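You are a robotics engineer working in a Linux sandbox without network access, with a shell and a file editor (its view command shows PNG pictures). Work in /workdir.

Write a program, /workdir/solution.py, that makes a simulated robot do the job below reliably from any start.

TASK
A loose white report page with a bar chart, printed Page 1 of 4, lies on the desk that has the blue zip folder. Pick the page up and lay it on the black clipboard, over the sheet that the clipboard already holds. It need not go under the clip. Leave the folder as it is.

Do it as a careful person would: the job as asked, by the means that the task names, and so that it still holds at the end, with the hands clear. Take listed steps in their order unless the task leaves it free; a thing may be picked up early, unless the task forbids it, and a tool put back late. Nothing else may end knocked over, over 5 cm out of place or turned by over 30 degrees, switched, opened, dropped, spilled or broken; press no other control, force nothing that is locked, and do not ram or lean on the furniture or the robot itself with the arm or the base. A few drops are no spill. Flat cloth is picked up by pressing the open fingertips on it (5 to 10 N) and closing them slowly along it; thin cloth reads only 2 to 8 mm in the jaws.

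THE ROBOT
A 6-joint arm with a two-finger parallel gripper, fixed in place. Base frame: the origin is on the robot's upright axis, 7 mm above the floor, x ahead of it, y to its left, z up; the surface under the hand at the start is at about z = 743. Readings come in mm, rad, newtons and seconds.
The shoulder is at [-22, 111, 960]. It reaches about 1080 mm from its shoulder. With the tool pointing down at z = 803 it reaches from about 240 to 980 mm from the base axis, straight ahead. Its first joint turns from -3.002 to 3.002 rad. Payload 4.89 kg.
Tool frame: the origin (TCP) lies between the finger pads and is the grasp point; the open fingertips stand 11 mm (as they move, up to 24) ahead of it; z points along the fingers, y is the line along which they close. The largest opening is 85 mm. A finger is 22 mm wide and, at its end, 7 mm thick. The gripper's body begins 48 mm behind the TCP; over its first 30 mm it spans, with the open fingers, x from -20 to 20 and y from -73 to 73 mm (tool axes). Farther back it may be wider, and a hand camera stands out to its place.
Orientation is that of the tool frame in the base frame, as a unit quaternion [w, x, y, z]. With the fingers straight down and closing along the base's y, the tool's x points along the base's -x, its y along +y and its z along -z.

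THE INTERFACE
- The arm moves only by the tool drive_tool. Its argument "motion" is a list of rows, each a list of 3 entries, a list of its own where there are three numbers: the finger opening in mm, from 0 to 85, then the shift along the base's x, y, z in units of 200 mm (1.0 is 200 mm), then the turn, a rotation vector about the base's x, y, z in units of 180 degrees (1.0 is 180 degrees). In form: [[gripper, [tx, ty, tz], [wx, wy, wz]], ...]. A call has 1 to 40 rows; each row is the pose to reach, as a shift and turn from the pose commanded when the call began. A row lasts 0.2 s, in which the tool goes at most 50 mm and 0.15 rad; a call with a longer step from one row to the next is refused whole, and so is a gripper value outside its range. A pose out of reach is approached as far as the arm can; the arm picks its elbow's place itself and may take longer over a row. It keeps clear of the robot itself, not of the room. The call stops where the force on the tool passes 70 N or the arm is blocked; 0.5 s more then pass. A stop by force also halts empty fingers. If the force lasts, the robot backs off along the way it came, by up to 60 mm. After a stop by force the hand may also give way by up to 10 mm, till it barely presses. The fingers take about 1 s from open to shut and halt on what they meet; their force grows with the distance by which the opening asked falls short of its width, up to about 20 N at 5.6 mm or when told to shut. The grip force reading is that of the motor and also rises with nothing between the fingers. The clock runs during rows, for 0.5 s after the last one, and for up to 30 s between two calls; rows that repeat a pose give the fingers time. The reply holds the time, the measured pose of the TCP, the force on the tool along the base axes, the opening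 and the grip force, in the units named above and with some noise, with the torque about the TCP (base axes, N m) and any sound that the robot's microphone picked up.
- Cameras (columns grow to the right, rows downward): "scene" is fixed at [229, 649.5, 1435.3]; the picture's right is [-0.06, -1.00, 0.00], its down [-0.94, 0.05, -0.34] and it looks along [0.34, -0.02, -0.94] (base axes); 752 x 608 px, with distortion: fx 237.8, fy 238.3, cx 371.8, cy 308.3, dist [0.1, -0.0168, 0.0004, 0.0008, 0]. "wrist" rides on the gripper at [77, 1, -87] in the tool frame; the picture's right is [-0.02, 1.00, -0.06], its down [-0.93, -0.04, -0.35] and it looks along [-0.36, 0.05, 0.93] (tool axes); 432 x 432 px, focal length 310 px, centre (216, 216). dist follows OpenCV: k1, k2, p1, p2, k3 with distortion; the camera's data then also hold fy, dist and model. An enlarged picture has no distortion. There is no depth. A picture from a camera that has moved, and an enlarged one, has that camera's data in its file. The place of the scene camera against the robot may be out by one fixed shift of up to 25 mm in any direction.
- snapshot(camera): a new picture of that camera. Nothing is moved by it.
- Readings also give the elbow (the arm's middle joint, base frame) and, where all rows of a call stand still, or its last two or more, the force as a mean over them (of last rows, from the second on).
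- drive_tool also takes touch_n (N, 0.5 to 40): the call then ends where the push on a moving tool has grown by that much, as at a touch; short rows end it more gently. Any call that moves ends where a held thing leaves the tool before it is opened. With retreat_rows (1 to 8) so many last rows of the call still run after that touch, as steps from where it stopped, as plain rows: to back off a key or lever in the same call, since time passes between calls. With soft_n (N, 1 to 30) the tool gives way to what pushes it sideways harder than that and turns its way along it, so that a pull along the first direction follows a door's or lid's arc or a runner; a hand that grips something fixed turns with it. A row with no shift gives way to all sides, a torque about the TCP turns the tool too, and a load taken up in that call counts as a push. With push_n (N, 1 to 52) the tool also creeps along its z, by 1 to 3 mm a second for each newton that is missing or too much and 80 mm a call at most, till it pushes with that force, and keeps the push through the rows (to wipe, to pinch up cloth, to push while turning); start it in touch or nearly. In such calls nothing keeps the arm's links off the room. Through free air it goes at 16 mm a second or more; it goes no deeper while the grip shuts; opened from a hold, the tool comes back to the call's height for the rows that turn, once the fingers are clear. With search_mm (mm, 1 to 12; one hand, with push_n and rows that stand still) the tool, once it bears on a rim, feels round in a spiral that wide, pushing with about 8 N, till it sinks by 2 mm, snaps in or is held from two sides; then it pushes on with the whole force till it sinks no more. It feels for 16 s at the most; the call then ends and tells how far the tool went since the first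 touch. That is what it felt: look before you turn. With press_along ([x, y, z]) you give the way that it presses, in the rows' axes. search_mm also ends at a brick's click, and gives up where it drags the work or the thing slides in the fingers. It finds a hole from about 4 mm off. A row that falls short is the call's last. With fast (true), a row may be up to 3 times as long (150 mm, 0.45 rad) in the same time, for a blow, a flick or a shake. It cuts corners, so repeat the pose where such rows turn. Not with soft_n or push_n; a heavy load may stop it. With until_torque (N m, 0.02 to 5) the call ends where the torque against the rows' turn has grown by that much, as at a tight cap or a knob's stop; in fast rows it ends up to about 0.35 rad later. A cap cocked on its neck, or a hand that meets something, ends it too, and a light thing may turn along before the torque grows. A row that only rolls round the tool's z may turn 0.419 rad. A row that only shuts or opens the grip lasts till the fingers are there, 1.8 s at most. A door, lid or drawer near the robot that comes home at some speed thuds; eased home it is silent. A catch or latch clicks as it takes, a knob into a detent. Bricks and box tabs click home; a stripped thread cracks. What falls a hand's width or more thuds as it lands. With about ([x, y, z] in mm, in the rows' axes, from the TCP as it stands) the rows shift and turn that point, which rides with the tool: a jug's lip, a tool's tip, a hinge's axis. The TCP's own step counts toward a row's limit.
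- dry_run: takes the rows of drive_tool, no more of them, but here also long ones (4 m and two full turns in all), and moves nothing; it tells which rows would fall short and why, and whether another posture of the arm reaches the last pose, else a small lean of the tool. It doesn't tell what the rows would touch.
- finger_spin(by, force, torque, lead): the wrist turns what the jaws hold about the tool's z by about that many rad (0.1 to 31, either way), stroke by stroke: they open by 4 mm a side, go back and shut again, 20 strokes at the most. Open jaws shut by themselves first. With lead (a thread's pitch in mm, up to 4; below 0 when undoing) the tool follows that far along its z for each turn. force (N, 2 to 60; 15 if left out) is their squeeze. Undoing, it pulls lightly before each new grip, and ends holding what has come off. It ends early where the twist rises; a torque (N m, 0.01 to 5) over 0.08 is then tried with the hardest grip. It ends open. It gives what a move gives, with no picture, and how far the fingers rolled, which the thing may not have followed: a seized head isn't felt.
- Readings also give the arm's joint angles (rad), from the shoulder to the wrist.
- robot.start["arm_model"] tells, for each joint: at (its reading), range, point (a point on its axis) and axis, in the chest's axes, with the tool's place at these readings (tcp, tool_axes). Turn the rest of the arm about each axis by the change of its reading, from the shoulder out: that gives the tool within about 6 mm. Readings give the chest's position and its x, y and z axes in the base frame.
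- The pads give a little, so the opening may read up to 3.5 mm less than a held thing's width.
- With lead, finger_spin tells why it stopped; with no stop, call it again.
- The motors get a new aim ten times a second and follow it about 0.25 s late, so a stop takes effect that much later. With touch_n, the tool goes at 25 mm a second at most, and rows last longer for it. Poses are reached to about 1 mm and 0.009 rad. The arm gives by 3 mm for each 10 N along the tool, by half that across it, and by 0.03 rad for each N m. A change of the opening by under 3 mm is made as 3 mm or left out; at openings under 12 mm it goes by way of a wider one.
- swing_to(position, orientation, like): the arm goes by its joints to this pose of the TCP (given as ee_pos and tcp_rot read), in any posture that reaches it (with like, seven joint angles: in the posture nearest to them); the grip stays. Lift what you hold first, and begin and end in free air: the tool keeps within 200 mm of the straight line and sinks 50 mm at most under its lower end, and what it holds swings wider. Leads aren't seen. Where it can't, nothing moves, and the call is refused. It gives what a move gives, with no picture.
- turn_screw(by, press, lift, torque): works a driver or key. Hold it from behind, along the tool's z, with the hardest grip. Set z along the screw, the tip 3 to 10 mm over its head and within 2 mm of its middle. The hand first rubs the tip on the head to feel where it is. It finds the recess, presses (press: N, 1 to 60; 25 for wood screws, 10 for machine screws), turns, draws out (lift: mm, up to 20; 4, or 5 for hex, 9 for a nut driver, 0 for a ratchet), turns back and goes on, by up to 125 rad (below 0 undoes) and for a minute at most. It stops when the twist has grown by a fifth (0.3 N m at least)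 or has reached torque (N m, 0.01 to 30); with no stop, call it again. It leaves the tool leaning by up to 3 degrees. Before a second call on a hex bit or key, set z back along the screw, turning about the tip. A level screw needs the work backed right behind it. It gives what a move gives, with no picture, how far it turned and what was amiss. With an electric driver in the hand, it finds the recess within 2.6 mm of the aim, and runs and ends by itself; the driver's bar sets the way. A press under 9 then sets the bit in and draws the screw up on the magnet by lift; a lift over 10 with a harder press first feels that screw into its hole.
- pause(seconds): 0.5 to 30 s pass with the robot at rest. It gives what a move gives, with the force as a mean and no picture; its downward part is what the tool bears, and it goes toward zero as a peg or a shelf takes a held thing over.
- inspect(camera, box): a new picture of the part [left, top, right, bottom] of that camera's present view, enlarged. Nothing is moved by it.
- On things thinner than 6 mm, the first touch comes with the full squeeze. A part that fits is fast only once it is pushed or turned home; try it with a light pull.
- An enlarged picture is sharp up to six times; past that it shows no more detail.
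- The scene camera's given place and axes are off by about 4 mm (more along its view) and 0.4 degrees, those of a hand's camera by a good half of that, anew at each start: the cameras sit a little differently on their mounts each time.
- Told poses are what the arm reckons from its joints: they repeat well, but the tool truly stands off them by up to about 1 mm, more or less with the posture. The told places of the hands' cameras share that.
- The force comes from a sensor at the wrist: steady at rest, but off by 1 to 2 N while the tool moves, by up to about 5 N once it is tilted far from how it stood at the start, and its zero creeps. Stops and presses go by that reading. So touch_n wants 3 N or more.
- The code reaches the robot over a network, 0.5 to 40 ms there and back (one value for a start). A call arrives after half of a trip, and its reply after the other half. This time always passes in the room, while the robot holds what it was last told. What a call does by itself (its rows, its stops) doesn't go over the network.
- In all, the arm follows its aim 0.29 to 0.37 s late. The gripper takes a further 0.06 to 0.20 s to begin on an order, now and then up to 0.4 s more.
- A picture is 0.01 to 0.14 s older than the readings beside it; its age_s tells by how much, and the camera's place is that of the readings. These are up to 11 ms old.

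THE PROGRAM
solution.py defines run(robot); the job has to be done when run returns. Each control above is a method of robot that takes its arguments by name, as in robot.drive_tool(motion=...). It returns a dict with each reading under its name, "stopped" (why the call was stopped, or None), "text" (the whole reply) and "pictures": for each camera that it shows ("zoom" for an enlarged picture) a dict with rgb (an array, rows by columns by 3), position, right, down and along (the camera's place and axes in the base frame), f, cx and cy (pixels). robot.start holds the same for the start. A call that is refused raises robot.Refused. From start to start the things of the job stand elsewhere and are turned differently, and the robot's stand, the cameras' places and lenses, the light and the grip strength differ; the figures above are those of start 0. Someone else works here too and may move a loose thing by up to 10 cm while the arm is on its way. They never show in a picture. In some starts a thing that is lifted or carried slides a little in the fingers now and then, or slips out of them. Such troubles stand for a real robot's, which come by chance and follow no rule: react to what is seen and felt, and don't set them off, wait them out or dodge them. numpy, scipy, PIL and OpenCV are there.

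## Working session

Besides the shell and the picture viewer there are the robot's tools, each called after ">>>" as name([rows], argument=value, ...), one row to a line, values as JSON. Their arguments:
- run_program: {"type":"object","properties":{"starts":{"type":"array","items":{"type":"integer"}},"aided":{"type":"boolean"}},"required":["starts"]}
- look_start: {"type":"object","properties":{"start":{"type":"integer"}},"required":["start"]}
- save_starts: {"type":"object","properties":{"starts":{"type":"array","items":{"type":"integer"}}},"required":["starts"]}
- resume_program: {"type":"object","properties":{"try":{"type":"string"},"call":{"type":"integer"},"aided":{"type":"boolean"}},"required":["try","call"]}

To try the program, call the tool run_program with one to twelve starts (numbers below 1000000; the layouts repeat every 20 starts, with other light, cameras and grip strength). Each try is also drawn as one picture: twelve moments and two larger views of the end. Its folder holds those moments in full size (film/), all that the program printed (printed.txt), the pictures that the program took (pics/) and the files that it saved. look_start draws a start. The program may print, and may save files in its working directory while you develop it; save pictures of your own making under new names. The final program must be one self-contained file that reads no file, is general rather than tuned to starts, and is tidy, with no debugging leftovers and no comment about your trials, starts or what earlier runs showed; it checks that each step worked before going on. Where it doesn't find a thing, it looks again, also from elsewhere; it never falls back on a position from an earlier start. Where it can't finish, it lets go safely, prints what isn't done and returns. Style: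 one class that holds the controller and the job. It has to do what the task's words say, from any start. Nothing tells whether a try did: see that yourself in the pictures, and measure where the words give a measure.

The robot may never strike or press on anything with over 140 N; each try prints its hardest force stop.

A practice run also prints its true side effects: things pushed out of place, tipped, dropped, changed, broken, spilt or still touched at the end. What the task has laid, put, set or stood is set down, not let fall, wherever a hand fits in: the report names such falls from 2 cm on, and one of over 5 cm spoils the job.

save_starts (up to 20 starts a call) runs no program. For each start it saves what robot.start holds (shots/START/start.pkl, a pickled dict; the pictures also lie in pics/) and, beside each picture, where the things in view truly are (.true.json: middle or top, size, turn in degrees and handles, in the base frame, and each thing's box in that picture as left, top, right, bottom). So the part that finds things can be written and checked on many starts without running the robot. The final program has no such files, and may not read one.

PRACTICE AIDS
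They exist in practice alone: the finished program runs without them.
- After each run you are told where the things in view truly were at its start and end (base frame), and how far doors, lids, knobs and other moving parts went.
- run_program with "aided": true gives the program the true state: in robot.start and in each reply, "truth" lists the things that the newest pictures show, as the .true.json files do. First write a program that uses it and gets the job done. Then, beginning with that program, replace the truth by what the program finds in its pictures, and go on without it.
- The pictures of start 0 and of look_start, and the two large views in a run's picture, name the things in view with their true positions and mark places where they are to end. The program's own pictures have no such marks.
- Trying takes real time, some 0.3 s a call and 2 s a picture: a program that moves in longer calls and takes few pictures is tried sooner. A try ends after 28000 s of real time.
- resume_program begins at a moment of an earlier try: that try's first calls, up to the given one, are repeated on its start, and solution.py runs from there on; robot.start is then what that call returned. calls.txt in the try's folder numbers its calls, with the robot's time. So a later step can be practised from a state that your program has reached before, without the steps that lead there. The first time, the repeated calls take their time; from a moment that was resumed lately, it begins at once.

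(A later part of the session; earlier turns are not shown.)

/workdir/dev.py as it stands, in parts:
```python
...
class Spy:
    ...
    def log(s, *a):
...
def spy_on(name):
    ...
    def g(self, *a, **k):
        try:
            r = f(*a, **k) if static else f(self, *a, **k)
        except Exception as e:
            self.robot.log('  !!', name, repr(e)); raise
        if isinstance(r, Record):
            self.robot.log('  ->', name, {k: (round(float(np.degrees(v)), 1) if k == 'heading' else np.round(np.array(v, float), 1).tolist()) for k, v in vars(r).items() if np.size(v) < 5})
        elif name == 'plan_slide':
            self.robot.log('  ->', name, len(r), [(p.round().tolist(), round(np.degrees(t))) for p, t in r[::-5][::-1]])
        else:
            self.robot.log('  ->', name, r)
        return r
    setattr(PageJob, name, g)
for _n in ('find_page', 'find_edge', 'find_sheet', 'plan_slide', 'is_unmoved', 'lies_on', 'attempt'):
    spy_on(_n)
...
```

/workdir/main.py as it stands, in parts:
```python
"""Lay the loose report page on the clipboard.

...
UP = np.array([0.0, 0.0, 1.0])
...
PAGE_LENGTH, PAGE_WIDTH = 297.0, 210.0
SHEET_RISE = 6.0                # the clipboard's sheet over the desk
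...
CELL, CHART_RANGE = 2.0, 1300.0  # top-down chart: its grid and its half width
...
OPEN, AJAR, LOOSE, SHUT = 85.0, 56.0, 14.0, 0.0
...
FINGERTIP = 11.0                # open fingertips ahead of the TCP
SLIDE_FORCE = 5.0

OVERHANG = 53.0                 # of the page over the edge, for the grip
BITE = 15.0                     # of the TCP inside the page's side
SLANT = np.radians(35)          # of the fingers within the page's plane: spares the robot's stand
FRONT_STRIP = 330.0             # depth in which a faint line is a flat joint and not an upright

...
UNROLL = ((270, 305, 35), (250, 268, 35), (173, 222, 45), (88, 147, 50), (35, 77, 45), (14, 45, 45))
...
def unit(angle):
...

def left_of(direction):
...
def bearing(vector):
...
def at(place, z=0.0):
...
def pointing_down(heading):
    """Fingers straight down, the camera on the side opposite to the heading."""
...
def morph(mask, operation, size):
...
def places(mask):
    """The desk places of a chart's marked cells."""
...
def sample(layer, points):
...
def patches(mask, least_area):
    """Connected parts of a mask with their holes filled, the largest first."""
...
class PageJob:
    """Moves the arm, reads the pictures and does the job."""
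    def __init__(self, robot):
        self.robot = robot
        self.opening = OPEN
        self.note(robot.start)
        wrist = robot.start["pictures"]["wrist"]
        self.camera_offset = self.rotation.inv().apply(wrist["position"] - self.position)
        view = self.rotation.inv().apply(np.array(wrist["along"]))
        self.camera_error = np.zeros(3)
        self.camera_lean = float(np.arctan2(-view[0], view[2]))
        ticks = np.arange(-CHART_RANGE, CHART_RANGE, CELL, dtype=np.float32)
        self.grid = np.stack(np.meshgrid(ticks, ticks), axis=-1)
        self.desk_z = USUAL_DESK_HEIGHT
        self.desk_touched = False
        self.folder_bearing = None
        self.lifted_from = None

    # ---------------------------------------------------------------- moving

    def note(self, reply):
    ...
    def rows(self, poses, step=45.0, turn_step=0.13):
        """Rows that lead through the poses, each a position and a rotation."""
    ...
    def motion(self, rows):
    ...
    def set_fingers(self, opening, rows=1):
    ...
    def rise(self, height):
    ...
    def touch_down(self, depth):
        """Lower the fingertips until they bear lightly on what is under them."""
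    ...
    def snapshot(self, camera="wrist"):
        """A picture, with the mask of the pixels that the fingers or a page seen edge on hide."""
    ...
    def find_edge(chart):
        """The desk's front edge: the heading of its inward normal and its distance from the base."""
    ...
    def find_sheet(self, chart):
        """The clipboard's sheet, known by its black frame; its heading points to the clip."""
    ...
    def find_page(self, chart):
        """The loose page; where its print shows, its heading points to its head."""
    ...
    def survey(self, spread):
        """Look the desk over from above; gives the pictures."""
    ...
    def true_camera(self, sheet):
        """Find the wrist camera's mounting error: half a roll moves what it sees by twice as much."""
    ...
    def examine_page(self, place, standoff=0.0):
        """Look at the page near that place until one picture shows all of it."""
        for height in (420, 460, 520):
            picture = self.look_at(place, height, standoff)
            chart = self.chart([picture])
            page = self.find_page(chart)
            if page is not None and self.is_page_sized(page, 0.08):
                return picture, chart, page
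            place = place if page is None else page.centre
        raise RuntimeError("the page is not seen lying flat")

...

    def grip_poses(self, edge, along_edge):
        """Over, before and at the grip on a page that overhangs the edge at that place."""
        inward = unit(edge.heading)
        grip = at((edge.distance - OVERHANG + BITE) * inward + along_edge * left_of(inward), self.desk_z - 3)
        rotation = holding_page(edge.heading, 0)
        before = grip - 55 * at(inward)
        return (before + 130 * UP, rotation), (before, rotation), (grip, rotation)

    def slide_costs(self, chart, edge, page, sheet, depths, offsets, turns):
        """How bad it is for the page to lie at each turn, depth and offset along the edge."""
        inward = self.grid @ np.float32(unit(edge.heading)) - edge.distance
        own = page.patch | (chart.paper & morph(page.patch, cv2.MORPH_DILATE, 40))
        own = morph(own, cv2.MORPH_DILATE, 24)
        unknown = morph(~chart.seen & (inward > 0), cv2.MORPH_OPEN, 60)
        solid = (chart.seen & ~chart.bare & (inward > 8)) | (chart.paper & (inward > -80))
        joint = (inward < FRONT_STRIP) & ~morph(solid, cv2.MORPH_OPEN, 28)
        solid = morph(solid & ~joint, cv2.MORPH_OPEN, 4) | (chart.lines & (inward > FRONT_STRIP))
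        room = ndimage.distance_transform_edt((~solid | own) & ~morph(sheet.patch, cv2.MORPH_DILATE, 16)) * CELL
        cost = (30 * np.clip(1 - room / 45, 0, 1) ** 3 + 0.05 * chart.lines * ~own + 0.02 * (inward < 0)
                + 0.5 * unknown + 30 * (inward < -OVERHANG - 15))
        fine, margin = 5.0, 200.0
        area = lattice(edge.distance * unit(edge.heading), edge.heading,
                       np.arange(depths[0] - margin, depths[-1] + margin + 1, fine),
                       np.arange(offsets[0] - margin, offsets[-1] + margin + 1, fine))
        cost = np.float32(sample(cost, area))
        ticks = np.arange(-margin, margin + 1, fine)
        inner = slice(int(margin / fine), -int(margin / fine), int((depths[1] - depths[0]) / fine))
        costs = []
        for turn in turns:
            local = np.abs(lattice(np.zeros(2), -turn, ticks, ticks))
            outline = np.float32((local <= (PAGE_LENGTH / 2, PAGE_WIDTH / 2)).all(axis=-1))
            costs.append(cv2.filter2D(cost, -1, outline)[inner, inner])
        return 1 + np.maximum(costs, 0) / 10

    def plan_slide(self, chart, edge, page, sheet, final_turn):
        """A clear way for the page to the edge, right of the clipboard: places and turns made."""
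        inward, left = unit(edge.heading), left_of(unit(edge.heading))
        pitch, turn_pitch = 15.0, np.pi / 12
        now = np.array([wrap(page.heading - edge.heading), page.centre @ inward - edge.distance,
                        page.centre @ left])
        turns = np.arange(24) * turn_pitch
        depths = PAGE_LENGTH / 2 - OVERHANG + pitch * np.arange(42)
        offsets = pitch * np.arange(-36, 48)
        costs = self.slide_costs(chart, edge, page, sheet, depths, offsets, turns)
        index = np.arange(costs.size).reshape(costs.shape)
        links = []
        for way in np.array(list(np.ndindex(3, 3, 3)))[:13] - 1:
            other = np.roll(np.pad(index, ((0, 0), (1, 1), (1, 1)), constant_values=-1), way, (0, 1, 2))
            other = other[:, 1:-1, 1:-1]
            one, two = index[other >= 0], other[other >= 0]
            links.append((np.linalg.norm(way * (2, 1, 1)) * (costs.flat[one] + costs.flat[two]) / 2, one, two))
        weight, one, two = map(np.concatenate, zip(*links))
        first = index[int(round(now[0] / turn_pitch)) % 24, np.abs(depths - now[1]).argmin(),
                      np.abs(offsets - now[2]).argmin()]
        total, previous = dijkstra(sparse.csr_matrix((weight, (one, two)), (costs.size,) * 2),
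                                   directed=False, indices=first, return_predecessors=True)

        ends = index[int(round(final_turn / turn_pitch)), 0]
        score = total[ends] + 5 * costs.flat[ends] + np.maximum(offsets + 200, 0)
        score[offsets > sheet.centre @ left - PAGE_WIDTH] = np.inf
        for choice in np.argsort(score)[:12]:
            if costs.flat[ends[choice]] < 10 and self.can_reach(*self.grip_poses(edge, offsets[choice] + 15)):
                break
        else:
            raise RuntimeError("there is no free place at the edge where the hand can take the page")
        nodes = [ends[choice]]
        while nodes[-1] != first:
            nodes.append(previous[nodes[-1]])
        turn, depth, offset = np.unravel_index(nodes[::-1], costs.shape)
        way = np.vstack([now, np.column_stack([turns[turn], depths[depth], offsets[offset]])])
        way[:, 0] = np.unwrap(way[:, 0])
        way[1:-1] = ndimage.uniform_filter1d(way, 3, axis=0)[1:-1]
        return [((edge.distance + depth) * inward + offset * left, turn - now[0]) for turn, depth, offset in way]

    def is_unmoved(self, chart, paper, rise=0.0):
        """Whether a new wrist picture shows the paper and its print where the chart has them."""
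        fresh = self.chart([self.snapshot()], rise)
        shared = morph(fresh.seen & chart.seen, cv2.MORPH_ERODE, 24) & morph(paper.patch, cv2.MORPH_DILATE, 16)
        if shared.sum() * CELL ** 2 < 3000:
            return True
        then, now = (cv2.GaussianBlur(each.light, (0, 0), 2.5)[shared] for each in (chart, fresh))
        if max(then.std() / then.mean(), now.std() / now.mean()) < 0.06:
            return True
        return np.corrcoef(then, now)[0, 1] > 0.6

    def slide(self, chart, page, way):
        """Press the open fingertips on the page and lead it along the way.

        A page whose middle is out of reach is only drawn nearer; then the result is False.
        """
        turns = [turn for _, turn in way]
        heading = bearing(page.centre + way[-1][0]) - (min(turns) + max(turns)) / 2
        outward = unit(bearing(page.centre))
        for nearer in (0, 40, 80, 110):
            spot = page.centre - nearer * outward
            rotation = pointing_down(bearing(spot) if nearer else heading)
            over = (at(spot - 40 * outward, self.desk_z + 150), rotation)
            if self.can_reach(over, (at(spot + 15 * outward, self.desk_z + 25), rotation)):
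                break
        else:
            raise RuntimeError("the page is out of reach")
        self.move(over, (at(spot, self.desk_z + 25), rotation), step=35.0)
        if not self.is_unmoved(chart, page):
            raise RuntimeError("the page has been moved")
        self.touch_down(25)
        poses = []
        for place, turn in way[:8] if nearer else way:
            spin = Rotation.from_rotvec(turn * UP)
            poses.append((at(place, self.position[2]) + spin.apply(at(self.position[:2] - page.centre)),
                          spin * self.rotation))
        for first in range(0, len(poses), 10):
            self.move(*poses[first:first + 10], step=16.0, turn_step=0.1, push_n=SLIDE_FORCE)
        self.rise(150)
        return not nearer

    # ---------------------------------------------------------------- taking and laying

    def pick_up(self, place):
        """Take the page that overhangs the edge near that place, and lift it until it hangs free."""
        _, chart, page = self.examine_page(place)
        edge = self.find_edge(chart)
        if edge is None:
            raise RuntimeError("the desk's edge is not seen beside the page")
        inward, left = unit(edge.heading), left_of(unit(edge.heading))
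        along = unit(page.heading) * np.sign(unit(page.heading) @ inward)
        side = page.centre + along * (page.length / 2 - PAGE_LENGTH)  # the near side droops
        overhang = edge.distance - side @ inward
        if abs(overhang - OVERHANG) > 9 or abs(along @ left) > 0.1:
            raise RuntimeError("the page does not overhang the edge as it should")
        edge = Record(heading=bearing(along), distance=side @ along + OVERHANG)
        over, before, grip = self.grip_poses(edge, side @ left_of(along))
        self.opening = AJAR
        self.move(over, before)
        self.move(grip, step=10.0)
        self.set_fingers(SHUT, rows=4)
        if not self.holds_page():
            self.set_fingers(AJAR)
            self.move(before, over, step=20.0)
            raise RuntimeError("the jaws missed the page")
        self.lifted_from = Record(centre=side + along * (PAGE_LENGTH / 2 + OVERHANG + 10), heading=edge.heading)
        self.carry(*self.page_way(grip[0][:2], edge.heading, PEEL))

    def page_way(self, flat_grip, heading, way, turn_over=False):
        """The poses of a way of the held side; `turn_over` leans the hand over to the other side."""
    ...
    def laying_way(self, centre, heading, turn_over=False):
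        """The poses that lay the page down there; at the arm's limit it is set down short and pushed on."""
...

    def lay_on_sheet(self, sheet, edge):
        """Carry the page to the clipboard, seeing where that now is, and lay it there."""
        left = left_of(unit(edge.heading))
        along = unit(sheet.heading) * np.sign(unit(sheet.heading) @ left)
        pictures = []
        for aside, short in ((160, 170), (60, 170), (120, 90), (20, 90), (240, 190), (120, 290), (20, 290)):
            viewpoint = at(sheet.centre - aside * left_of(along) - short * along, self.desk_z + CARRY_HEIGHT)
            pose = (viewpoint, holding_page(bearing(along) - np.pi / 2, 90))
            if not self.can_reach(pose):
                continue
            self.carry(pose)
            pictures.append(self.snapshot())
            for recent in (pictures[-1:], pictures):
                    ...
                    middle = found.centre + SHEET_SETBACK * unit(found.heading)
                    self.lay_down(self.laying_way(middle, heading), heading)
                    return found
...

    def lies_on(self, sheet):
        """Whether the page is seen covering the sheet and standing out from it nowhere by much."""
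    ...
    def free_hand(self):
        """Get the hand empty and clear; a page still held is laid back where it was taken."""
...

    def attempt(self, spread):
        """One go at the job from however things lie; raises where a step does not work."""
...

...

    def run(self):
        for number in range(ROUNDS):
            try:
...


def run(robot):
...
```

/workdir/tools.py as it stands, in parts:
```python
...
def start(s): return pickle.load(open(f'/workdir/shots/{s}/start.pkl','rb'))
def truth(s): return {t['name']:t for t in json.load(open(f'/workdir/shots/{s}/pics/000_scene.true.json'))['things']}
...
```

View /workdir/v/s.png

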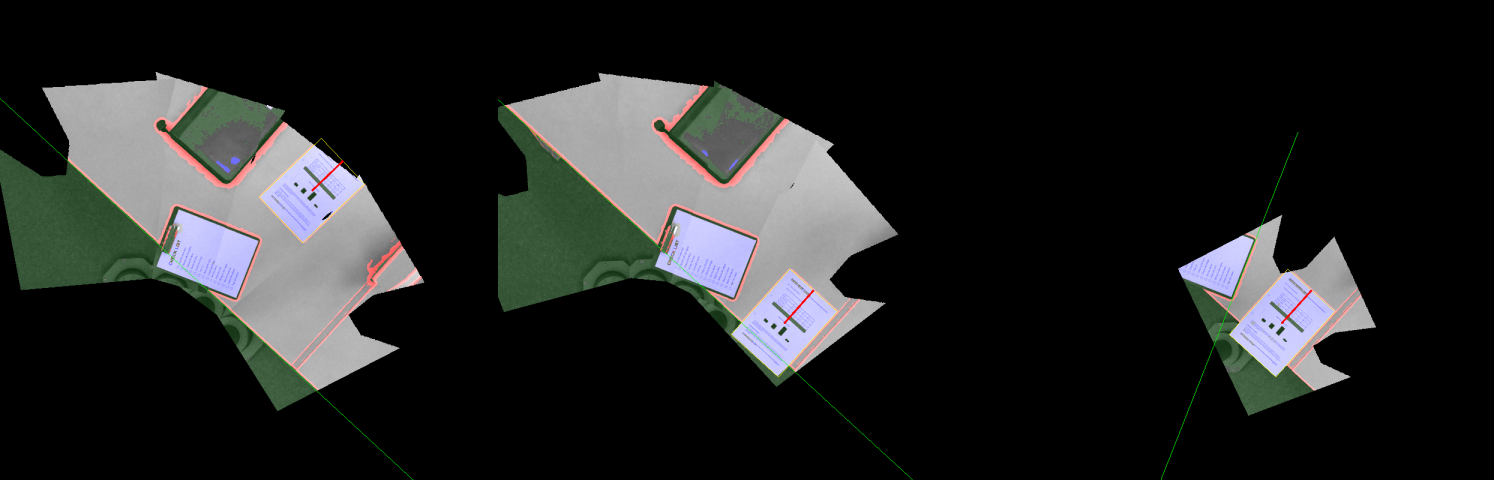

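```bash
cd /workdir && python - <<'E'
s=open('main.py').read()
def rep(a,b):
    global s
    assert s.count(a)==1,(s.count(a),a)
    s=s.replace(a,b)
rep("def pick_up(self, place):","def pick_up(self, place, edge):")
rep('''        _, chart, page = self.examine_page(place)
        edge = self.find_edge(chart)
        if edge is None:
            raise RuntimeError("the desk's edge is not seen beside the page")
''','''        page = self.examine_page(place)
''')
rep('''                return picture, chart, page
''','''                page.picture = picture
                return page
''')
rep('''            chart = self.chart([picture])
            page = self.find_page(chart)
''','''            page = self.find_page(self.chart([picture]))
''')
a=s.index("    def is_unmoved("); b=s.index("        turns = [turn for _, turn in way]")
s=s[:a]+'''    def is_unmoved(self, page):
        """Whether a new wrist picture shows the page and its print where they were seen."""
        charts = self.chart([page.picture]), self.chart([self.snapshot()])
        shared = morph(charts[0].seen & charts[1].seen, cv2.MORPH_ERODE, 24)
        then, now = (cv2.GaussianBlur(chart.light, (0, 0), 2.5)[shared] for chart in charts)
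        if len(now) < 500 or max(then.std() / then.mean(), now.std() / now.mean()) < 0.06:
            return True
        return np.corrcoef(then, now)[0, 1] > 0.6

    def slide(self, page, way):
        """Press the open fingertips on the page and lead it along the way.

        A page whose middle is out of reach is only drawn nearer; then the result is False.
        """
'''+s[b:]
rep('''        score = total[ends] + 5 * costs.flat[ends] + np.maximum(offsets + 200, 0)
        score[offsets > sheet.centre @ left - PAGE_WIDTH] = np.inf
        for choice in np.argsort(score)[:12]:
''','''        for choice in np.argsort(total[ends] + 5 * costs.flat[ends] + np.maximum(offsets + 200, 0)):
''')
rep("offsets = pitch * np.arange(-36, 48)","offsets = pitch * np.arange(-36, 56)")
rep('''        turn, depth, offset = np.unravel_index(''','''        if costs.flat[nodes].max() > costs.flat[first] + BLOCKED:
            raise RuntimeError("the page has no free way to the edge")
        turn, depth, offset = np.unravel_index(''')
rep("A clear way for the page to the edge, right of the clipboard: places and turns made.","A clear way for the page to the edge: its places and the turns it has made there.")
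rep("FRONT_STRIP = 330.0 ","BLOCKED = 150.0                 # cost of a place at which the page would run into something\nFRONT_STRIP = 330.0 ")
rep('''    # ---------------------------------------------------------------- taking and laying
''','''    def pull_clear(self, chart):
        """Draw a page that lies partly on other things out onto the open desk; False if there is none."""
        room = ndimage.distance_transform_edt(self.open_desk) * CELL
        room = np.minimum(room, REACH - np.linalg.norm(self.grid, axis=-1))
        for patch in patches(morph(chart.paper, cv2.MORPH_CLOSE, 12), 6000):
            holds = places(morph(patch, cv2.MORPH_ERODE, 28) & (room > 24))
            if len(holds) == 0 or (patch & self.taken_desk).sum() * CELL ** 2 < 1000:
                continue
            way = [holds[np.linalg.norm(holds - places(patch & self.open_desk).mean(axis=0), axis=1).argmin()]]
            for _ in range(20):
                steps = way[-1] + 15 * unit(np.arange(24) * np.pi / 12).T
                if sample(room, steps).max() > sample(room, way[-1]):
                    way.append(steps[sample(room, steps).argmax()])
            self.opening = LOOSE
            rotation = pointing_down(bearing(way[0]))
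            self.move((at(way[0], self.desk_z + 150), rotation), (at(way[0], self.desk_z + 65), rotation))
            self.touch_down(55)
            self.move(*[(at(place, self.position[2]), rotation) for place in way], push_n=SLIDE_FORCE)
            self.free_hand()
            return True
        return False

    # ---------------------------------------------------------------- taking and laying
''')
rep("SLIDE_FORCE = 5.0\n","SLIDE_FORCE = 5.0\nREACH = 940.0                   # from the base, with the fingers pointing down at the desk\n")
rep("def lay_on_sheet(self, sheet, edge):","def lay_on_sheet(self, sheet, edge, turn_over):")
rep("self.laying_way(middle, heading), heading)","self.laying_way(middle, heading, turn_over), heading)")
rep("        self.lifted_from = None\n","        self.lifted_from = None\n        self.open_desk = self.taken_desk = None\n")
a=s.index("    def attempt("); b=s.index("    def run(self):")
s=s[:a]+'''    def note_open_desk(self, chart, edge, page, sheet):
        """Keep in mind where the desk is free, for the page may come to hide that."""
        board = morph(sheet.patch, cv2.MORPH_DILATE, 32)
        free = morph(chart.bare | morph(page.patch, cv2.MORPH_DILATE, 20), cv2.MORPH_CLOSE, 24)
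        self.open_desk = free & ~board & (self.depths(edge) > 0)
        self.taken_desk = chart.seen & ~self.open_desk & (self.depths(edge) > 0)

    def attempt(self, spread):
        """One go at the job from however things lie; raises where a step does not work."""
        pictures = self.survey(spread)
        if self.lifted_from and self.pull_clear(self.chart(pictures)):
            raise RuntimeError("the page had to be pulled off other things")
        sheet = self.find_sheet(self.chart(pictures, SHEET_RISE))
        if sheet and not self.camera_error.any():
            self.true_camera(sheet)
        chart = self.chart(pictures)
        page, edge = self.find_page(chart), self.find_edge(chart)
        for thing, name in ((page, "page"), (sheet, "clipboard"), (edge, "desk's edge")):
            if thing is None:
                raise RuntimeError(f"the {name} is not to be seen")
        page = self.examine_page(page.centre, 100)
        chart = self.chart(pictures + [page.picture])
        self.note_open_desk(chart, edge, page, sheet)

        # The side that is taken ends at the clipboard's right end.
        clip_on_right = unit(sheet.heading) @ left_of(unit(edge.heading)) < 0
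        way = self.plan_slide(chart, edge, page, sheet, np.pi * clip_on_right)
        if not self.slide(page, way):
            raise RuntimeError("the page lay too far off to be slid in one go")
        self.pick_up(way[-1][0], edge)
        sheet = self.lay_on_sheet(sheet, edge, turn_over=not page.face_up)
        self.free_hand()
        if not self.lies_on(sheet):
            raise RuntimeError("the page is not seen covering the sheet")

'''+s[b:]
rep("        inward = self.grid @ np.float32(unit(edge.heading)) - edge.distance\n","        inward = self.depths(edge)\n")
rep('''    def grip_poses(''','''    def depths(self, edge):
        """How far in from the desk's edge each cell of a chart lies."""
        return self.grid @ np.float32(unit(edge.heading)) - edge.distance

    def grip_poses(''')
open('main.py','w').write(s)

s=open('dev.py').read()
s=s.replace("'lies_on', 'attempt')","'lies_on', 'attempt', 'pull_clear')")
s=s.replace("if np.size(v) < 5})","if k != 'picture' and np.size(v) < 5})")
open('dev.py','w').write(s)
E
cat > fault.py <<'E'


# fault injection: chosen by the clipboard's place (layout)
FAULTS = %s
def shove(J, name, d):
    keep = (J.position.copy(), J.rotation); op = J.opening
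    c = np.array(J.robot.T[name][0][:2]); R = pointing_down(bearing(c))
    if J.position[2] < J.desk_z + 100: J.move((J.position + [0, 0, 150], J.rotation))
    J.opening = OPEN
    J.move((at(c, J.desk_z + 150), R), (at(c, J.desk_z + 35), R)); J.touch_down(35)
    J.move((J.position + at(d[:2]), Rotation.from_rotvec(UP * d[2]) * R), step=12., push_n=6.)
    J.rise(150); J.opening = op
    J.move((keep[0] + [0, 0, 150 * (keep[0][2] < J.desk_z + 100)], keep[1]), keep)
_move = PageJob.move
def move(J, *poses, **k):
    if not hasattr(J, 'fault'):
        J.robot.snapshot(camera='scene')
        c = np.array(J.robot.T['clipboard'][0][:2]); J.count = {}
        J.fault = min(FAULTS, key=lambda f: np.linalg.norm(c - f[0]))[1:]
    who = '>'.join(f.name for f in traceback.extract_stack()[:-1] if hasattr(PageJob, f.name) and f.name not in ('run',))
    if J.fault and who.endswith(J.fault[0]):
        J.count[who] = J.count.get(who, 0) + 1
        if J.count[who] == J.fault[1]:
            f = J.fault; J.fault = None; print('FAULT', f); J.robot.log('FAULT', f)
            if f[2] == 'drop':
                _move(J, *poses[:int(len(poses) * f[3])], **k)
                J.set_fingers(14.); J.set_fingers(SHUT)
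                raise RuntimeError('injected drop')
            shove(J, f[2], f[3])
    return _move(J, *poses, **k)
PageJob.move = move
E
cat > mk.py <<'E'
import sys,ast
from tools import truth
F=[(truth(s%20)['clipboard']['centre'][:2],)+f for s,f in ast.literal_eval(sys.argv[1]).items()]
open('solution.py','w').write(open('main.py').read()+open('dev.py').read()+open('fault.py').read()%repr(F))
E
python mk.py "{200:('attempt>slide',1,'report page',(-70,-60,0.2)), 201:('pick_up>carry',1,'drop',0.95), 202:('lay_on_sheet>carry',1,'drop',0.5), 203:('lay_down>carry',1,'drop',0.3), 204:('lay_down>carry',2,'drop',0.35), 205:('attempt>slide',1,'clipboard',(65,-70,0.2))}"
```

```text
(no output)
```

>>> run_program(starts=[200,201,202,203,204,205], aided=true)

```text
start 200: the program ran to its end; ended at 60 s after 42 calls; force stops 0; side effects: none; picture: runs/015_start200/film.png
truly, at the start (base frame, mm): report page middle [675.0, 594.0, 744.0], its own corners [[494.0, 582.0, 744.0], [627.0, 419.0, 745.0], [857.0, 606.0, 744.0], [724.0, 769.0, 745.0]], 100% lying open; clipboard middle [160.0, 612.0, 752.0], turned -142.0 degrees
truly, at the end (base frame, mm): report page middle [606.0, 534.0, 743.0], its own corners [[430.0, 487.0, 744.0], [592.0, 353.0, 744.0], [782.0, 581.0, 743.0], [620.0, 715.0, 744.0]], 100% lying open; clipboard middle [160.0, 612.0, 752.0], turned -142.0 degrees; folder cover middle [436.0, 850.0, 768.0], turned to -0.0 degrees (shut 0.0, open 180.0); zip folder middle [430.0, 856.0, 754.0], turned -46.0 degrees; work desk cable flap middle [896.0, 948.0, 796.0], turned to 92.0 degrees (shut 0.0, open 92.0)
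truly, parts that move: zip end tab turns from -80 (shut) to 80 (open) degrees: 0 at the start, 0 to 0 on the way, 0 at the end; zip tail tape turns from -60 (shut) to 60 (open) degrees: -0 at the start, -0 to -0 on the way, -0 at the end; folder cover turns from 0 (shut) to 180 (open) degrees: -0 at the start, -0 to -0 on the way, -0 at the end; work desk cable flap turns from 0 (shut) to 92 (open) degrees: 92 at the start, 92 to 92 on the way, 92 at the end
FAULT ('attempt>slide', 1, 'report page', (-70, -60, 0.2))
^^^^^^
  File "solution.py", line 723, in attempt
    if not self.slide(page, way):
           ~~~~~~~~~~^^^^^^^^^^^
  File "solution.py", line 564, in slide
    if not self.is_unmoved(chart, page):
                           ^^^^^
NameError: name 'chart' is not defined. Did you mean: 'self.chart'?

start 201: the program ran to its end; ended at 45 s after 35 calls; force stops 0; side effects: none; picture: runs/015_start201/film.png
truly, at the start (base frame, mm): report page middle [727.0, 535.0, 751.0], its own corners [[545.0, 537.0, 752.0], [664.0, 364.0, 752.0], [909.0, 532.0, 751.0], [790.0, 705.0, 752.0]], 100% lying open; clipboard middle [225.0, 598.0, 759.0], turned -143.0 degrees; zip end tab middle [259.0, 825.0, 753.0], turned to 0.0 degrees (shut -80.0, open 80.0)
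truly, at the end (base frame, mm): report page middle [727.0, 535.0, 751.0], its own corners [[545.0, 537.0, 752.0], [664.0, 364.0, 752.0], [909.0, 532.0, 751.0], [790.0, 705.0, 752.0]], 100% lying open; clipboard middle [225.0, 598.0, 759.0], turned -143.0 degrees; folder cover middle [510.0, 810.0, 775.0], turned to -0.0 degrees (shut 0.0, open 180.0); zip folder middle [504.0, 817.0, 761.0], turned -51.0 degrees; work desk cable flap middle [970.0, 863.0, 803.0], turned to 82.2 degrees (shut 0.0, open 92.0)
truly, parts that move: zip end tab turns from -80 (shut) to 80 (open) degrees: 0 at the start, 0 to 0 on the way, 0 at the end; zip tail tape turns from -60 (shut) to 60 (open) degrees: -0 at the start, -0 to -0 on the way, -0 at the end; folder cover turns from 0 (shut) to 180 (open) degrees: -0 at the start, -0 to -0 on the way, -0 at the end; work desk cable flap turns from 0 (shut) to 92 (open) degrees: 82.2 at the start, 82.2 to 82.2 on the way, 82.2 at the end
^^^^^^
  File "solution.py", line 723, in attempt
    if not self.slide(page, way):
           ~~~~~~~~~~^^^^^^^^^^^
  File "solution.py", line 564, in slide
    if not self.is_unmoved(chart, page):
                           ^^^^^
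NameError: name 'chart' is not defined. Did you mean: 'self.chart'?

start 202: the program ran to its end; ended at 45 s after 36 calls; force stops 0; side effects: none; picture: runs/015_start202/film.png
truly, at the start (base frame, mm): report page middle [601.0, 667.0, 749.0], its own corners [[421.0, 640.0, 749.0], [566.0, 489.0, 749.0], [780.0, 695.0, 749.0], [635.0, 846.0, 749.0]], 100% lying open; clipboard middle [86.0, 652.0, 757.0], turned 45.0 degrees
truly, at the end (base frame, mm): report page middle [601.0, 667.0, 749.0], its own corners [[421.0, 640.0, 749.0], [566.0, 489.0, 749.0], [780.0, 695.0, 749.0], [635.0, 846.0, 749.0]], 100% lying open; clipboard middle [86.0, 652.0, 757.0], turned 45.0 degrees; folder cover middle [341.0, 903.0, 772.0], turned to -0.0 degrees (shut 0.0, open 180.0); zip folder middle [334.0, 909.0, 759.0], turned -41.0 degrees; work desk cable flap middle [791.0, 1038.0, 800.0], turned to 92.0 degrees (shut 0.0, open 92.0)
truly, parts that move: zip tail tape turns from -60 (shut) to 60 (open) degrees: -0 at the start, -0 to -0 on the way, -0 at the end; zip end tab turns from -80 (shut) to 80 (open) degrees: 0 at the start, 0 to 0 on the way, 0 at the end; folder cover turns from 0 (shut) to 180 (open) degrees: -0 at the start, -0 to -0 on the way, -0 at the end; work desk cable flap turns from 0 (shut) to 92 (open) degrees: 92 at the start, 92 to 92 on the way, 92 at the end
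^^^^^^
  File "solution.py", line 723, in attempt
    if not self.slide(page, way):
           ~~~~~~~~~~^^^^^^^^^^^
  File "solution.py", line 564, in slide
    if not self.is_unmoved(chart, page):
                           ^^^^^
NameError: name 'chart' is not defined. Did you mean: 'self.chart'?

start 203: the program ran to its end; ended at 43 s after 38 calls; force stops 0; side effects: none; picture: runs/015_start203/film.png
truly, at the start (base frame, mm): report page middle [588.0, 593.0, 756.0], its own corners [[406.0, 582.0, 756.0], [538.0, 418.0, 756.0], [769.0, 605.0, 756.0], [637.0, 768.0, 756.0]], 100% lying open; clipboard middle [152.0, 506.0, 764.0], turned 53.0 degrees
truly, at the end (base frame, mm): report page middle [588.0, 593.0, 756.0], its own corners [[406.0, 582.0, 756.0], [538.0, 418.0, 756.0], [769.0, 605.0, 756.0], [637.0, 768.0, 756.0]], 100% lying open; clipboard middle [152.0, 506.0, 764.0], turned 53.0 degrees; folder cover middle [349.0, 851.0, 779.0], turned to -0.0 degrees (shut 0.0, open 180.0); zip folder middle [344.0, 857.0, 766.0], turned -46.0 degrees; work desk cable flap middle [804.0, 940.0, 807.0], turned to 82.3 degrees (shut 0.0, open 92.0)
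truly, parts that move: folder cover turns from 0 (shut) to 180 (open) degrees: -0 at the start, -0 to -0 on the way, -0 at the end; work desk cable flap turns from 0 (shut) to 92 (open) degrees: 82.3 at the start, 82.3 to 82.3 on the way, 82.3 at the end
^^^^^^
  File "solution.py", line 723, in attempt
    if not self.slide(page, way):
           ~~~~~~~~~~^^^^^^^^^^^
  File "solution.py", line 564, in slide
    if not self.is_unmoved(chart, page):
                           ^^^^^
NameError: name 'chart' is not defined. Did you mean: 'self.chart'?

start 204: the program ran to its end; ended at 44 s after 35 calls; force stops 0; side effects: none; picture: runs/015_start204/film.png
truly, at the start (base frame, mm): report page middle [667.0, 641.0, 756.0], its own corners [[486.0, 618.0, 756.0], [628.0, 463.0, 757.0], [847.0, 664.0, 756.0], [705.0, 819.0, 756.0]], 100% lying open; clipboard middle [207.0, 574.0, 764.0], turned -144.0 degrees; zip tail tape middle [171.0, 850.0, 761.0], turned to -0.0 degrees (shut -60.0, open 60.0); zip end tab middle [162.0, 862.0, 758.0], turned to 0.0 degrees (shut -80.0, open 80.0)
truly, at the end (base frame, mm): report page middle [667.0, 641.0, 756.0], its own corners [[486.0, 618.0, 756.0], [628.0, 463.0, 757.0], [847.0, 664.0, 756.0], [705.0, 819.0, 756.0]], 100% lying open; clipboard middle [207.0, 574.0, 764.0], turned -144.0 degrees; folder cover middle [413.0, 883.0, 779.0], turned to -0.0 degrees (shut 0.0, open 180.0); zip folder middle [407.0, 889.0, 766.0], turned -42.0 degrees; work desk cable flap middle [867.0, 1007.0, 807.0], turned to 92.0 degrees (shut 0.0, open 92.0)
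truly, parts that move: zip tail tape turns from -60 (shut) to 60 (open) degrees: -0 at the start, -0 to -0 on the way, -0 at the end; zip end tab turns from -80 (shut) to 80 (open) degrees: 0 at the start, 0 to 0 on the way, 0 at the end; folder cover turns from 0 (shut) to 180 (open) degrees: -0 at the start, -0 to -0 on the way, -0 at the end; work desk cable flap turns from 0 (shut) to 92 (open) degrees: 92 at the start, 92 to 92 on the way, 92 at the end
^^^^^^
  File "solution.py", line 723, in attempt
    if not self.slide(page, way):
           ~~~~~~~~~~^^^^^^^^^^^
  File "solution.py", line 564, in slide
    if not self.is_unmoved(chart, page):
                           ^^^^^
NameError: name 'chart' is not defined. Did you mean: 'self.chart'?

start 205: the program ran to its end; ended at 60 s after 41 calls; force stops 0; side effects: clipboard was pushed out of place; picture: runs/015_start205/film.png
truly, at the start (base frame, mm): report page middle [734.0, 574.0, 750.0], its own corners [[552.0, 573.0, 751.0], [674.0, 402.0, 751.0], [916.0, 575.0, 750.0], [793.0, 746.0, 751.0]], 100% lying open; clipboard middle [313.0, 542.0, 758.0], turned -137.0 degrees
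truly, at the end (base frame, mm): report page middle [734.0, 574.0, 750.0], its own corners [[552.0, 573.0, 751.0], [674.0, 402.0, 751.0], [916.0, 575.0, 750.0], [793.0, 746.0, 751.0]], 100% lying open; clipboard middle [378.0, 473.0, 758.0], turned -127.0 degrees; folder cover middle [511.0, 845.0, 774.0], turned to -0.0 degrees (shut 0.0, open 180.0); zip folder middle [505.0, 851.0, 761.0], turned -49.0 degrees; work desk cable flap middle [976.0, 914.0, 802.0], turned to 92.0 degrees (shut 0.0, open 92.0)
truly, parts that move: zip tail tape turns from -60 (shut) to 60 (open) degrees: -0 at the start, -0 to -0 on the way, -0 at the end; zip end tab turns from -80 (shut) to 80 (open) degrees: 0 at the start, 0 to 0 on the way, 0 at the end; folder cover turns from 0 (shut) to 180 (open) degrees: -0 at the start, -0 to -0 on the way, -0 at the end; work desk cable flap turns from 0 (shut) to 92 (open) degrees: 92 at the start, 92 to 92 on the way, 92 at the end
FAULT ('attempt>slide', 1, 'clipboard', (65, -70, 0.2))
^^^^^^
  File "solution.py", line 723, in attempt
    if not self.slide(page, way):
           ~~~~~~~~~~^^^^^^^^^^^
  File "solution.py", line 564, in slide
    if not self.is_unmoved(chart, page):
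                           ^^^^^
NameError: name 'chart' is not defined. Did you mean: 'self.chart'?
```

```bash
cd /workdir && sed -i 's/self.is_unmoved(chart, page)/self.is_unmoved(page)/' main.py && cat > lint.py <<'E'
import symtable,builtins,re,importlib
src=open('main.py').read(); m=importlib.import_module('main')
def walk(t):
    for s in t.get_symbols():
        if s.is_global() and s.is_referenced() and not hasattr(m,s.get_name()) and not hasattr(builtins,s.get_name()): print('undefined',t.get_name(),s.get_name())
    for c in t.get_children(): walk(c)
walk(symtable.symtable(src,'main.py','exec'))
for a in set(re.findall(r'self\.(\w+)',src)):
    if not hasattr(m.PageJob,a) and not re.search(r'self\.%s\b[^\n(]* = '%a,src): print('attr',a)
for n in list(vars(m))+list(vars(m.PageJob)):
    if not n.startswith('__') and len(re.findall(r'\b%s\b'%n,src))<2: print('unused',n)
print('lines',src.count('\n'),'longest',max(map(len,src.split('\n'))))
E
python lint.py; python mk.py "{200:('attempt>slide',1,'report page',(-70,-60,0.2)), 201:('pick_up>carry',1,'drop',0.95), 202:('lay_on_sheet>carry',1,'drop',0.5), 203:('lay_down>carry',1,'drop',0.3), 204:('lay_down>carry',2,'drop',0.35), 205:('attempt>slide',1,'clipboard',(65,-70,0.2))}"
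```

```text
lines 748 longest 114
```

>>> run_program(starts=[200,201,202,203,204,205], aided=true)

```text
start 200: the program ran to its end; ended at 159 s after 95 calls; force stops 0; side effects: none; picture: runs/016_start200/film.png
truly, at the start (base frame, mm): report page middle [675.0, 594.0, 744.0], its own corners [[494.0, 582.0, 744.0], [627.0, 419.0, 745.0], [857.0, 606.0, 744.0], [724.0, 769.0, 745.0]], 100% lying open; clipboard middle [160.0, 612.0, 752.0], turned -142.0 degrees
truly, at the end (base frame, mm): report page middle [164.0, 615.0, 751.0], its own corners [[161.0, 796.0, 747.0], [-9.0, 672.0, 748.0], [166.0, 434.0, 767.0], [334.0, 559.0, 772.0]], 100% lying open; clipboard middle [160.0, 612.0, 752.0], turned -142.0 degrees; zip tail tape middle [193.0, 831.0, 749.0], turned to -0.0 degrees (shut -60.0, open 60.0); zip end tab middle [185.0, 844.0, 746.0], turned to 0.0 degrees (shut -80.0, open 80.0)
truly, parts that move: zip end tab turns from -80 (shut) to 80 (open) degrees: 0 at the start, 0 to 0 on the way, 0 at the end; zip tail tape turns from -60 (shut) to 60 (open) degrees: -0 at the start, -0 to -0 on the way, -0 at the end; folder cover turns from 0 (shut) to 180 (open) degrees: -0 at the start, -0 to -0 on the way, -0 at the end; work desk cable flap turns from 0 (shut) to 92 (open) degrees: 92 at the start, 92 to 92 on the way, 92 at the end
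FAULT ('attempt>slide', 1, 'report page', (-70, -60, 0.2))
Trouble: the page has been moved
Done: the page lies on the clipboard's sheet.

start 201: the program ran to its end; ended at 169 s after 98 calls; force stops 0; side effects: none; picture: runs/016_start201/film.png
truly, at the start (base frame, mm): report page middle [727.0, 535.0, 751.0], its own corners [[545.0, 537.0, 752.0], [664.0, 364.0, 752.0], [909.0, 532.0, 751.0], [790.0, 705.0, 752.0]], 100% lying open; clipboard middle [225.0, 598.0, 759.0], turned -143.0 degrees; zip end tab middle [259.0, 825.0, 753.0], turned to 0.0 degrees (shut -80.0, open 80.0)
truly, at the end (base frame, mm): report page middle [224.0, 599.0, 758.0], its own corners [[220.0, 780.0, 754.0], [51.0, 655.0, 755.0], [228.0, 419.0, 775.0], [395.0, 545.0, 778.0]], 100% lying open; clipboard middle [225.0, 598.0, 759.0], turned -143.0 degrees; zip tail tape middle [266.0, 811.0, 756.0], turned to -0.0 degrees (shut -60.0, open 60.0); zip end tab middle [259.0, 825.0, 753.0], turned to 0.0 degrees (shut -80.0, open 80.0)
truly, parts that move: zip end tab turns from -80 (shut) to 80 (open) degrees: 0 at the start, 0 to 0 on the way, 0 at the end; zip tail tape turns from -60 (shut) to 60 (open) degrees: -0 at the start, -0 to -0 on the way, -0 at the end; folder cover turns from 0 (shut) to 180 (open) degrees: -0 at the start, -0 to -0 on the way, -0 at the end; work desk cable flap turns from 0 (shut) to 92 (open) degrees: 82.2 at the start, 82.2 to 82.2 on the way, 82.2 at the end
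FAULT ('pick_up>carry', 1, 'drop', 0.95)
Trouble: injected drop
Done: the page lies on the clipboard's sheet.

start 202: the program ran to its end; ended at 639 s after 386 calls; force stops 0; side effects: none; picture: runs/016_start202/film.png
truly, at the start (base frame, mm): report page middle [601.0, 667.0, 749.0], its own corners [[421.0, 640.0, 749.0], [566.0, 489.0, 749.0], [780.0, 695.0, 749.0], [635.0, 846.0, 749.0]], 100% lying open; clipboard middle [86.0, 652.0, 757.0], turned 45.0 degrees
truly, at the end (base frame, mm): report page middle [563.0, 263.0, 748.0], its own corners [[587.0, 443.0, 748.0], [741.0, 300.0, 748.0], [538.0, 83.0, 748.0], [385.0, 226.0, 748.0]], 100% lying open; clipboard middle [86.0, 652.0, 757.0], turned 45.0 degrees
truly, parts that move: zip tail tape turns from -60 (shut) to 60 (open) degrees: -0 at the start, -0 to -0 on the way, -0 at the end; zip end tab turns from -80 (shut) to 80 (open) degrees: 0 at the start, 0 to 0 on the way, 0 at the end; folder cover turns from 0 (shut) to 180 (open) degrees: -0 at the start, -0 to -0 on the way, -0 at the end; work desk cable flap turns from 0 (shut) to 92 (open) degrees: 92 at the start, 92 to 92 on the way, 92 at the end
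FAULT ('lay_on_sheet>carry', 1, 'drop', 0.5)
Trouble: injected drop
Trouble: the place for the page is out of reach
Trouble: the place for the page is out of reach
Trouble: the place for the page is out of reach
Trouble: the place for the page is out of reach
Trouble: the place for the page is out of reach
Trouble: the place for the page is out of reach
Trouble: the place for the page is out of reach
Not done: the page is not seen lying on the clipboard's sheet.

start 203: the program ran to its end; ended at 328 s after 261 calls; force stops 0; side effects: none; picture: runs/016_start203/film.png
truly, at the start (base frame, mm): report page middle [588.0, 593.0, 756.0], its own corners [[406.0, 582.0, 756.0], [538.0, 418.0, 756.0], [769.0, 605.0, 756.0], [637.0, 768.0, 756.0]], 100% lying open; clipboard middle [152.0, 506.0, 764.0], turned 53.0 degrees
truly, at the end (base frame, mm): report page middle [532.0, 166.0, 755.0], its own corners [[570.0, 344.0, 755.0], [713.0, 190.0, 755.0], [495.0, -12.0, 755.0], [352.0, 142.0, 755.0]], 100% lying open; clipboard middle [152.0, 506.0, 764.0], turned 53.0 degrees
truly, parts that move: folder cover turns from 0 (shut) to 180 (open) degrees: -0 at the start, -0 to -0 on the way, -0 at the end; work desk cable flap turns from 0 (shut) to 92 (open) degrees: 82.3 at the start, 82.3 to 82.3 on the way, 82.3 at the end; zip tail tape turns from -60 (shut) to 60 (open) degrees: 0 at the start, 0 to 0 on the way, 0 at the end; zip end tab turns from -80 (shut) to 80 (open) degrees: -0 at the start, -0 to -0 on the way, -0 at the end
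FAULT ('lay_down>carry', 1, 'drop', 0.3)
Trouble: injected drop
Trouble: the page had to be pulled off other things
Trouble: the place for the page is out of reach
Trouble: the page has been moved
Trouble: the page has been moved
Trouble: the page has been moved
Trouble: the page has been moved
Trouble: the page has been moved
Not done: the page is not seen lying on the clipboard's sheet.

start 204: the program ran to its end; ended at 620 s after 355 calls; force stops 0; side effects: none; picture: runs/016_start204/film.png
truly, at the start (base frame, mm): report page middle [667.0, 641.0, 756.0], its own corners [[486.0, 618.0, 756.0], [628.0, 463.0, 757.0], [847.0, 664.0, 756.0], [705.0, 819.0, 756.0]], 100% lying open; clipboard middle [207.0, 574.0, 764.0], turned -144.0 degrees; zip tail tape middle [171.0, 850.0, 761.0], turned to -0.0 degrees (shut -60.0, open 60.0); zip end tab middle [162.0, 862.0, 758.0], turned to 0.0 degrees (shut -80.0, open 80.0)
truly, at the end (base frame, mm): report page middle [-3.0, 826.0, 755.0], its own corners [[23.0, 1006.0, 755.0], [175.0, 862.0, 763.0], [-28.0, 646.0, 755.0], [-181.0, 790.0, 755.0]], 100% lying open; clipboard middle [207.0, 574.0, 764.0], turned -144.0 degrees; zip tail tape middle [173.0, 851.0, 761.0], turned to 0.0 degrees (shut -60.0, open 60.0); zip end tab middle [167.0, 865.0, 757.0], turned to -0.0 degrees (shut -80.0, open 80.0)
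truly, parts that move: zip tail tape turns from -60 (shut) to 60 (open) degrees: -0 at the start, -2 to -0 on the way, 0 at the end; zip end tab turns from -80 (shut) to 80 (open) degrees: 0 at the start, -0.1 to 1.9 on the way, -0 at the end; folder cover turns from 0 (shut) to 180 (open) degrees: -0 at the start, -0 to -0 on the way, -0 at the end; work desk cable flap turns from 0 (shut) to 92 (open) degrees: 92 at the start, 92 to 92 on the way, 92 at the end
FAULT ('lay_down>carry', 2, 'drop', 0.35)
Trouble: injected drop
Trouble: the page had to be pulled off other things
Trouble: the page had to be pulled off other things
Trouble: the place for the page is out of reach
Trouble: the place for the page is out of reach
Trouble: the place for the page is out of reach
Trouble: the place for the page is out of reach
Trouble: the place for the page is out of reach
Not done: the page is not seen lying on the clipboard's sheet.

start 205: the program ran to its end; ended at 133 s after 68 calls; force stops 0; side effects: clipboard was pushed out of place; picture: runs/016_start205/film.png
truly, at the start (base frame, mm): report page middle [734.0, 574.0, 750.0], its own corners [[552.0, 573.0, 751.0], [674.0, 402.0, 751.0], [916.0, 575.0, 750.0], [793.0, 746.0, 751.0]], 100% lying open; clipboard middle [313.0, 542.0, 758.0], turned -137.0 degrees
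truly, at the end (base frame, mm): report page middle [377.0, 478.0, 757.0], its own corners [[328.0, 653.0, 753.0], [196.0, 490.0, 754.0], [425.0, 304.0, 772.0], [557.0, 467.0, 771.0]], 100% lying open; clipboard middle [376.0, 474.0, 758.0], turned -127.0 degrees
truly, parts that move: zip tail tape turns from -60 (shut) to 60 (open) degrees: -0 at the start, -0 to -0 on the way, -0 at the end; zip end tab turns from -80 (shut) to 80 (open) degrees: 0 at the start, 0 to 0 on the way, 0 at the end; folder cover turns from 0 (shut) to 180 (open) degrees: -0 at the start, -0 to -0 on the way, -0 at the end; work desk cable flap turns from 0 (shut) to 92 (open) degrees: 92 at the start, 92 to 92 on the way, 92 at the end
FAULT ('attempt>slide', 1, 'clipboard', (65, -70, 0.2))
Done: the page lies on the clipboard's sheet.
```

```bash
cd /workdir; grep -n -m1 -B3 -A3 "laying_way>can_reach" runs/016_start202/log.txt | cut -c1-170; n=$(grep -m1 "laying_way>can_reach" runs/016_start202/log.txt | cut -d' ' -f1); sed -n "$((n-2)),$((n+1))p" runs/016_start202/calls.txt; grep -m1 -B6 "is_unmoved False" runs/016_start203/log.txt | cut -c1-170
cat > e9.py <<'E'

def run(robot):
    J=PageJob.__new__(PageJob); J.robot=robot; J.note(robot.start); J.opening=SHUT; J.desk_z=748.
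    c=np.array([86,652.]); h=np.radians(135)
    print(robot.start['text'][:600])
    fg=c-(PAGE_LENGTH/2-BITE)*unit(h)
    P=J.page_way(fg,h,UNROLL,True)
    for p in P:
        print(robot.dry_run(motion=J.motion(J.rows([P[0],p],150,.5)))['text'][:330])
E
cat main.py e9.py > solution.py
```

```text
129-   TRUTH report page ([325.0, 640.0, 1015.0], 0) [[252.0, 714.0, 866.0], [398.0, 563.0, 867.0], [399.0, 565.0, 1163.0], [250.0, 714.0, 1163.0]]
130-91 attempt>lay_on_sheet>snapshot snapshot wrist
131-  -> find_sheet {'centre': [91.7, 646.4], 'heading': 135.1, 'light': 1.1, 'length': 308.0, 'width': 217.8, 'whole': 1.0, 'framed': 1.0, 'dark_share': 0.1}
132:92 attempt>lay_on_sheet>laying_way>can_reach dry False
133-   TRUTH report page ([325.0, 639.0, 1015.0], 0) [[251.0, 713.0, 866.0], [398.0, 563.0, 867.0], [399.0, 565.0, 1164.0], [250.0, 714.0, 1163.0]]
134-93 attempt>lay_on_sheet>laying_way>can_reach dry False
135-94 attempt>lay_on_sheet>laying_way>can_reach dry False
90 147.8 s drive_tool
91 147.8 s snapshot
92 148.0 s dry_run
93 148.0 s dry_run
  -> find_page {'centre': [533.0, 165.8], 'heading': 42.9, 'light': 1.0, 'length': 300.2, 'width': 212.2, 'whole': 1.0, 'framed': 0.0, 'face_up': 0.0}
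152 attempt>plan_slide>can_reach dry True
  -> plan_slide 6 [([533.0, 166.0], 0), ([489.0, 124.0], 0)]
153 attempt>slide>can_reach dry True
154 attempt>slide>move>move drive_tool 9 t 228.2 [533.0, 167.0, 780.0] F [-0.2, -0.2, 0.9] gap 85.1 
155 attempt>slide>is_unmoved>snapshot snapshot wrist
  -> is_unmoved False
```

>>> resume_program(try="016_start202", call=90, aided=true)

```text
start 202: the program ran to its end; ended at 148 s after 6 calls; force stops 0; side effects: page is still touched; picture: runs/017_start202/film.png
truly, at the start (base frame, mm): report page middle [601.0, 667.0, 749.0], its own corners [[421.0, 640.0, 749.0], [566.0, 489.0, 749.0], [780.0, 695.0, 749.0], [635.0, 846.0, 749.0]], 100% lying open; clipboard middle [86.0, 652.0, 757.0], turned 45.0 degrees
truly, at the end (base frame, mm): report page middle [325.0, 640.0, 1015.0], its own corners [[252.0, 714.0, 866.0], [398.0, 563.0, 867.0], [399.0, 565.0, 1163.0], [250.0, 714.0, 1163.0]], 2% lying open; clipboard middle [86.0, 652.0, 757.0], turned 45.0 degrees
truly, parts that move: zip tail tape turns from -60 (shut) to 60 (open) degrees: -0 at the start, -0 to -0 on the way, -0 at the end; zip end tab turns from -80 (shut) to 80 (open) degrees: 0 at the start, 0 to 0 on the way, 0 at the end; folder cover turns from 0 (shut) to 180 (open) degrees: -0 at the start, -0 to -0 on the way, -0 at the end; work desk cable flap turns from 0 (shut) to 92 (open) degrees: 92 at the start, 92 to 92 on the way, 92 at the end
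time: 147.8
ee_pos: [325.1, 639.9, 1147.6]
tcp_rot: [-0.276, 0.367, 0.881, 0.117]
contact_force: [-0.6, 0.1, -0.3]
ft_torque: [0.04, -0.14, -0.02]
finger_gap: 1.1
grip_force: 81.7
joint angles: [0.773, 0.349, 0.0, 1.257, 1.604, 0.962, 1.562]
elbow: [159.1, 105.9, 1358.9]
joints allow a turn about the tool's z of: [1.396, -4.538]
chest position: [-0.2, 0.2, 960.0]
chest axes: [[1.0, 0.0, 0.0], [0.0, 1.0, 0.0], [0.0, 0.0, 1.0]]
would fall short: row 3, 4, 5 (row 3: joint 6 at its end (1 is at the shoulder); short by 72.0 mm and 0.349 rad; another posture of the arm reaches the last pose)
would fall short: row 3, 4, 5 (row 3: joint 6 at its end (1 is at the shoulder); short by 72.0 mm and 0.349 rad; another posture of the arm reaches the last pose)
would fall short: row 3, 4, 5 (row 3: joint 6 at its end (1 is at the shoulder); short by 72.0 mm and 0.349 rad; another posture of the arm reaches the last pose)
would fall short: row 3, 4, 5, 6 (row 3: joint 6 at its end (1 is at the shoulder); short by 72.0 mm and 0.349 rad; another posture of the arm reaches the last pose)
would fall short: row 3, 4, 5, 6, 7 (row 3: joint 6 at its end (1 is at the shoulder); short by 72.0 mm and 0.349 rad; another posture of the arm reaches the last pose)
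would fall short: row 3, 4, 5, 6, 7 (row 3: joint 6 at its end (1 is at the shoulder); short by 72.0 mm and 0.349 rad; another posture of the arm reaches the last pose)
```

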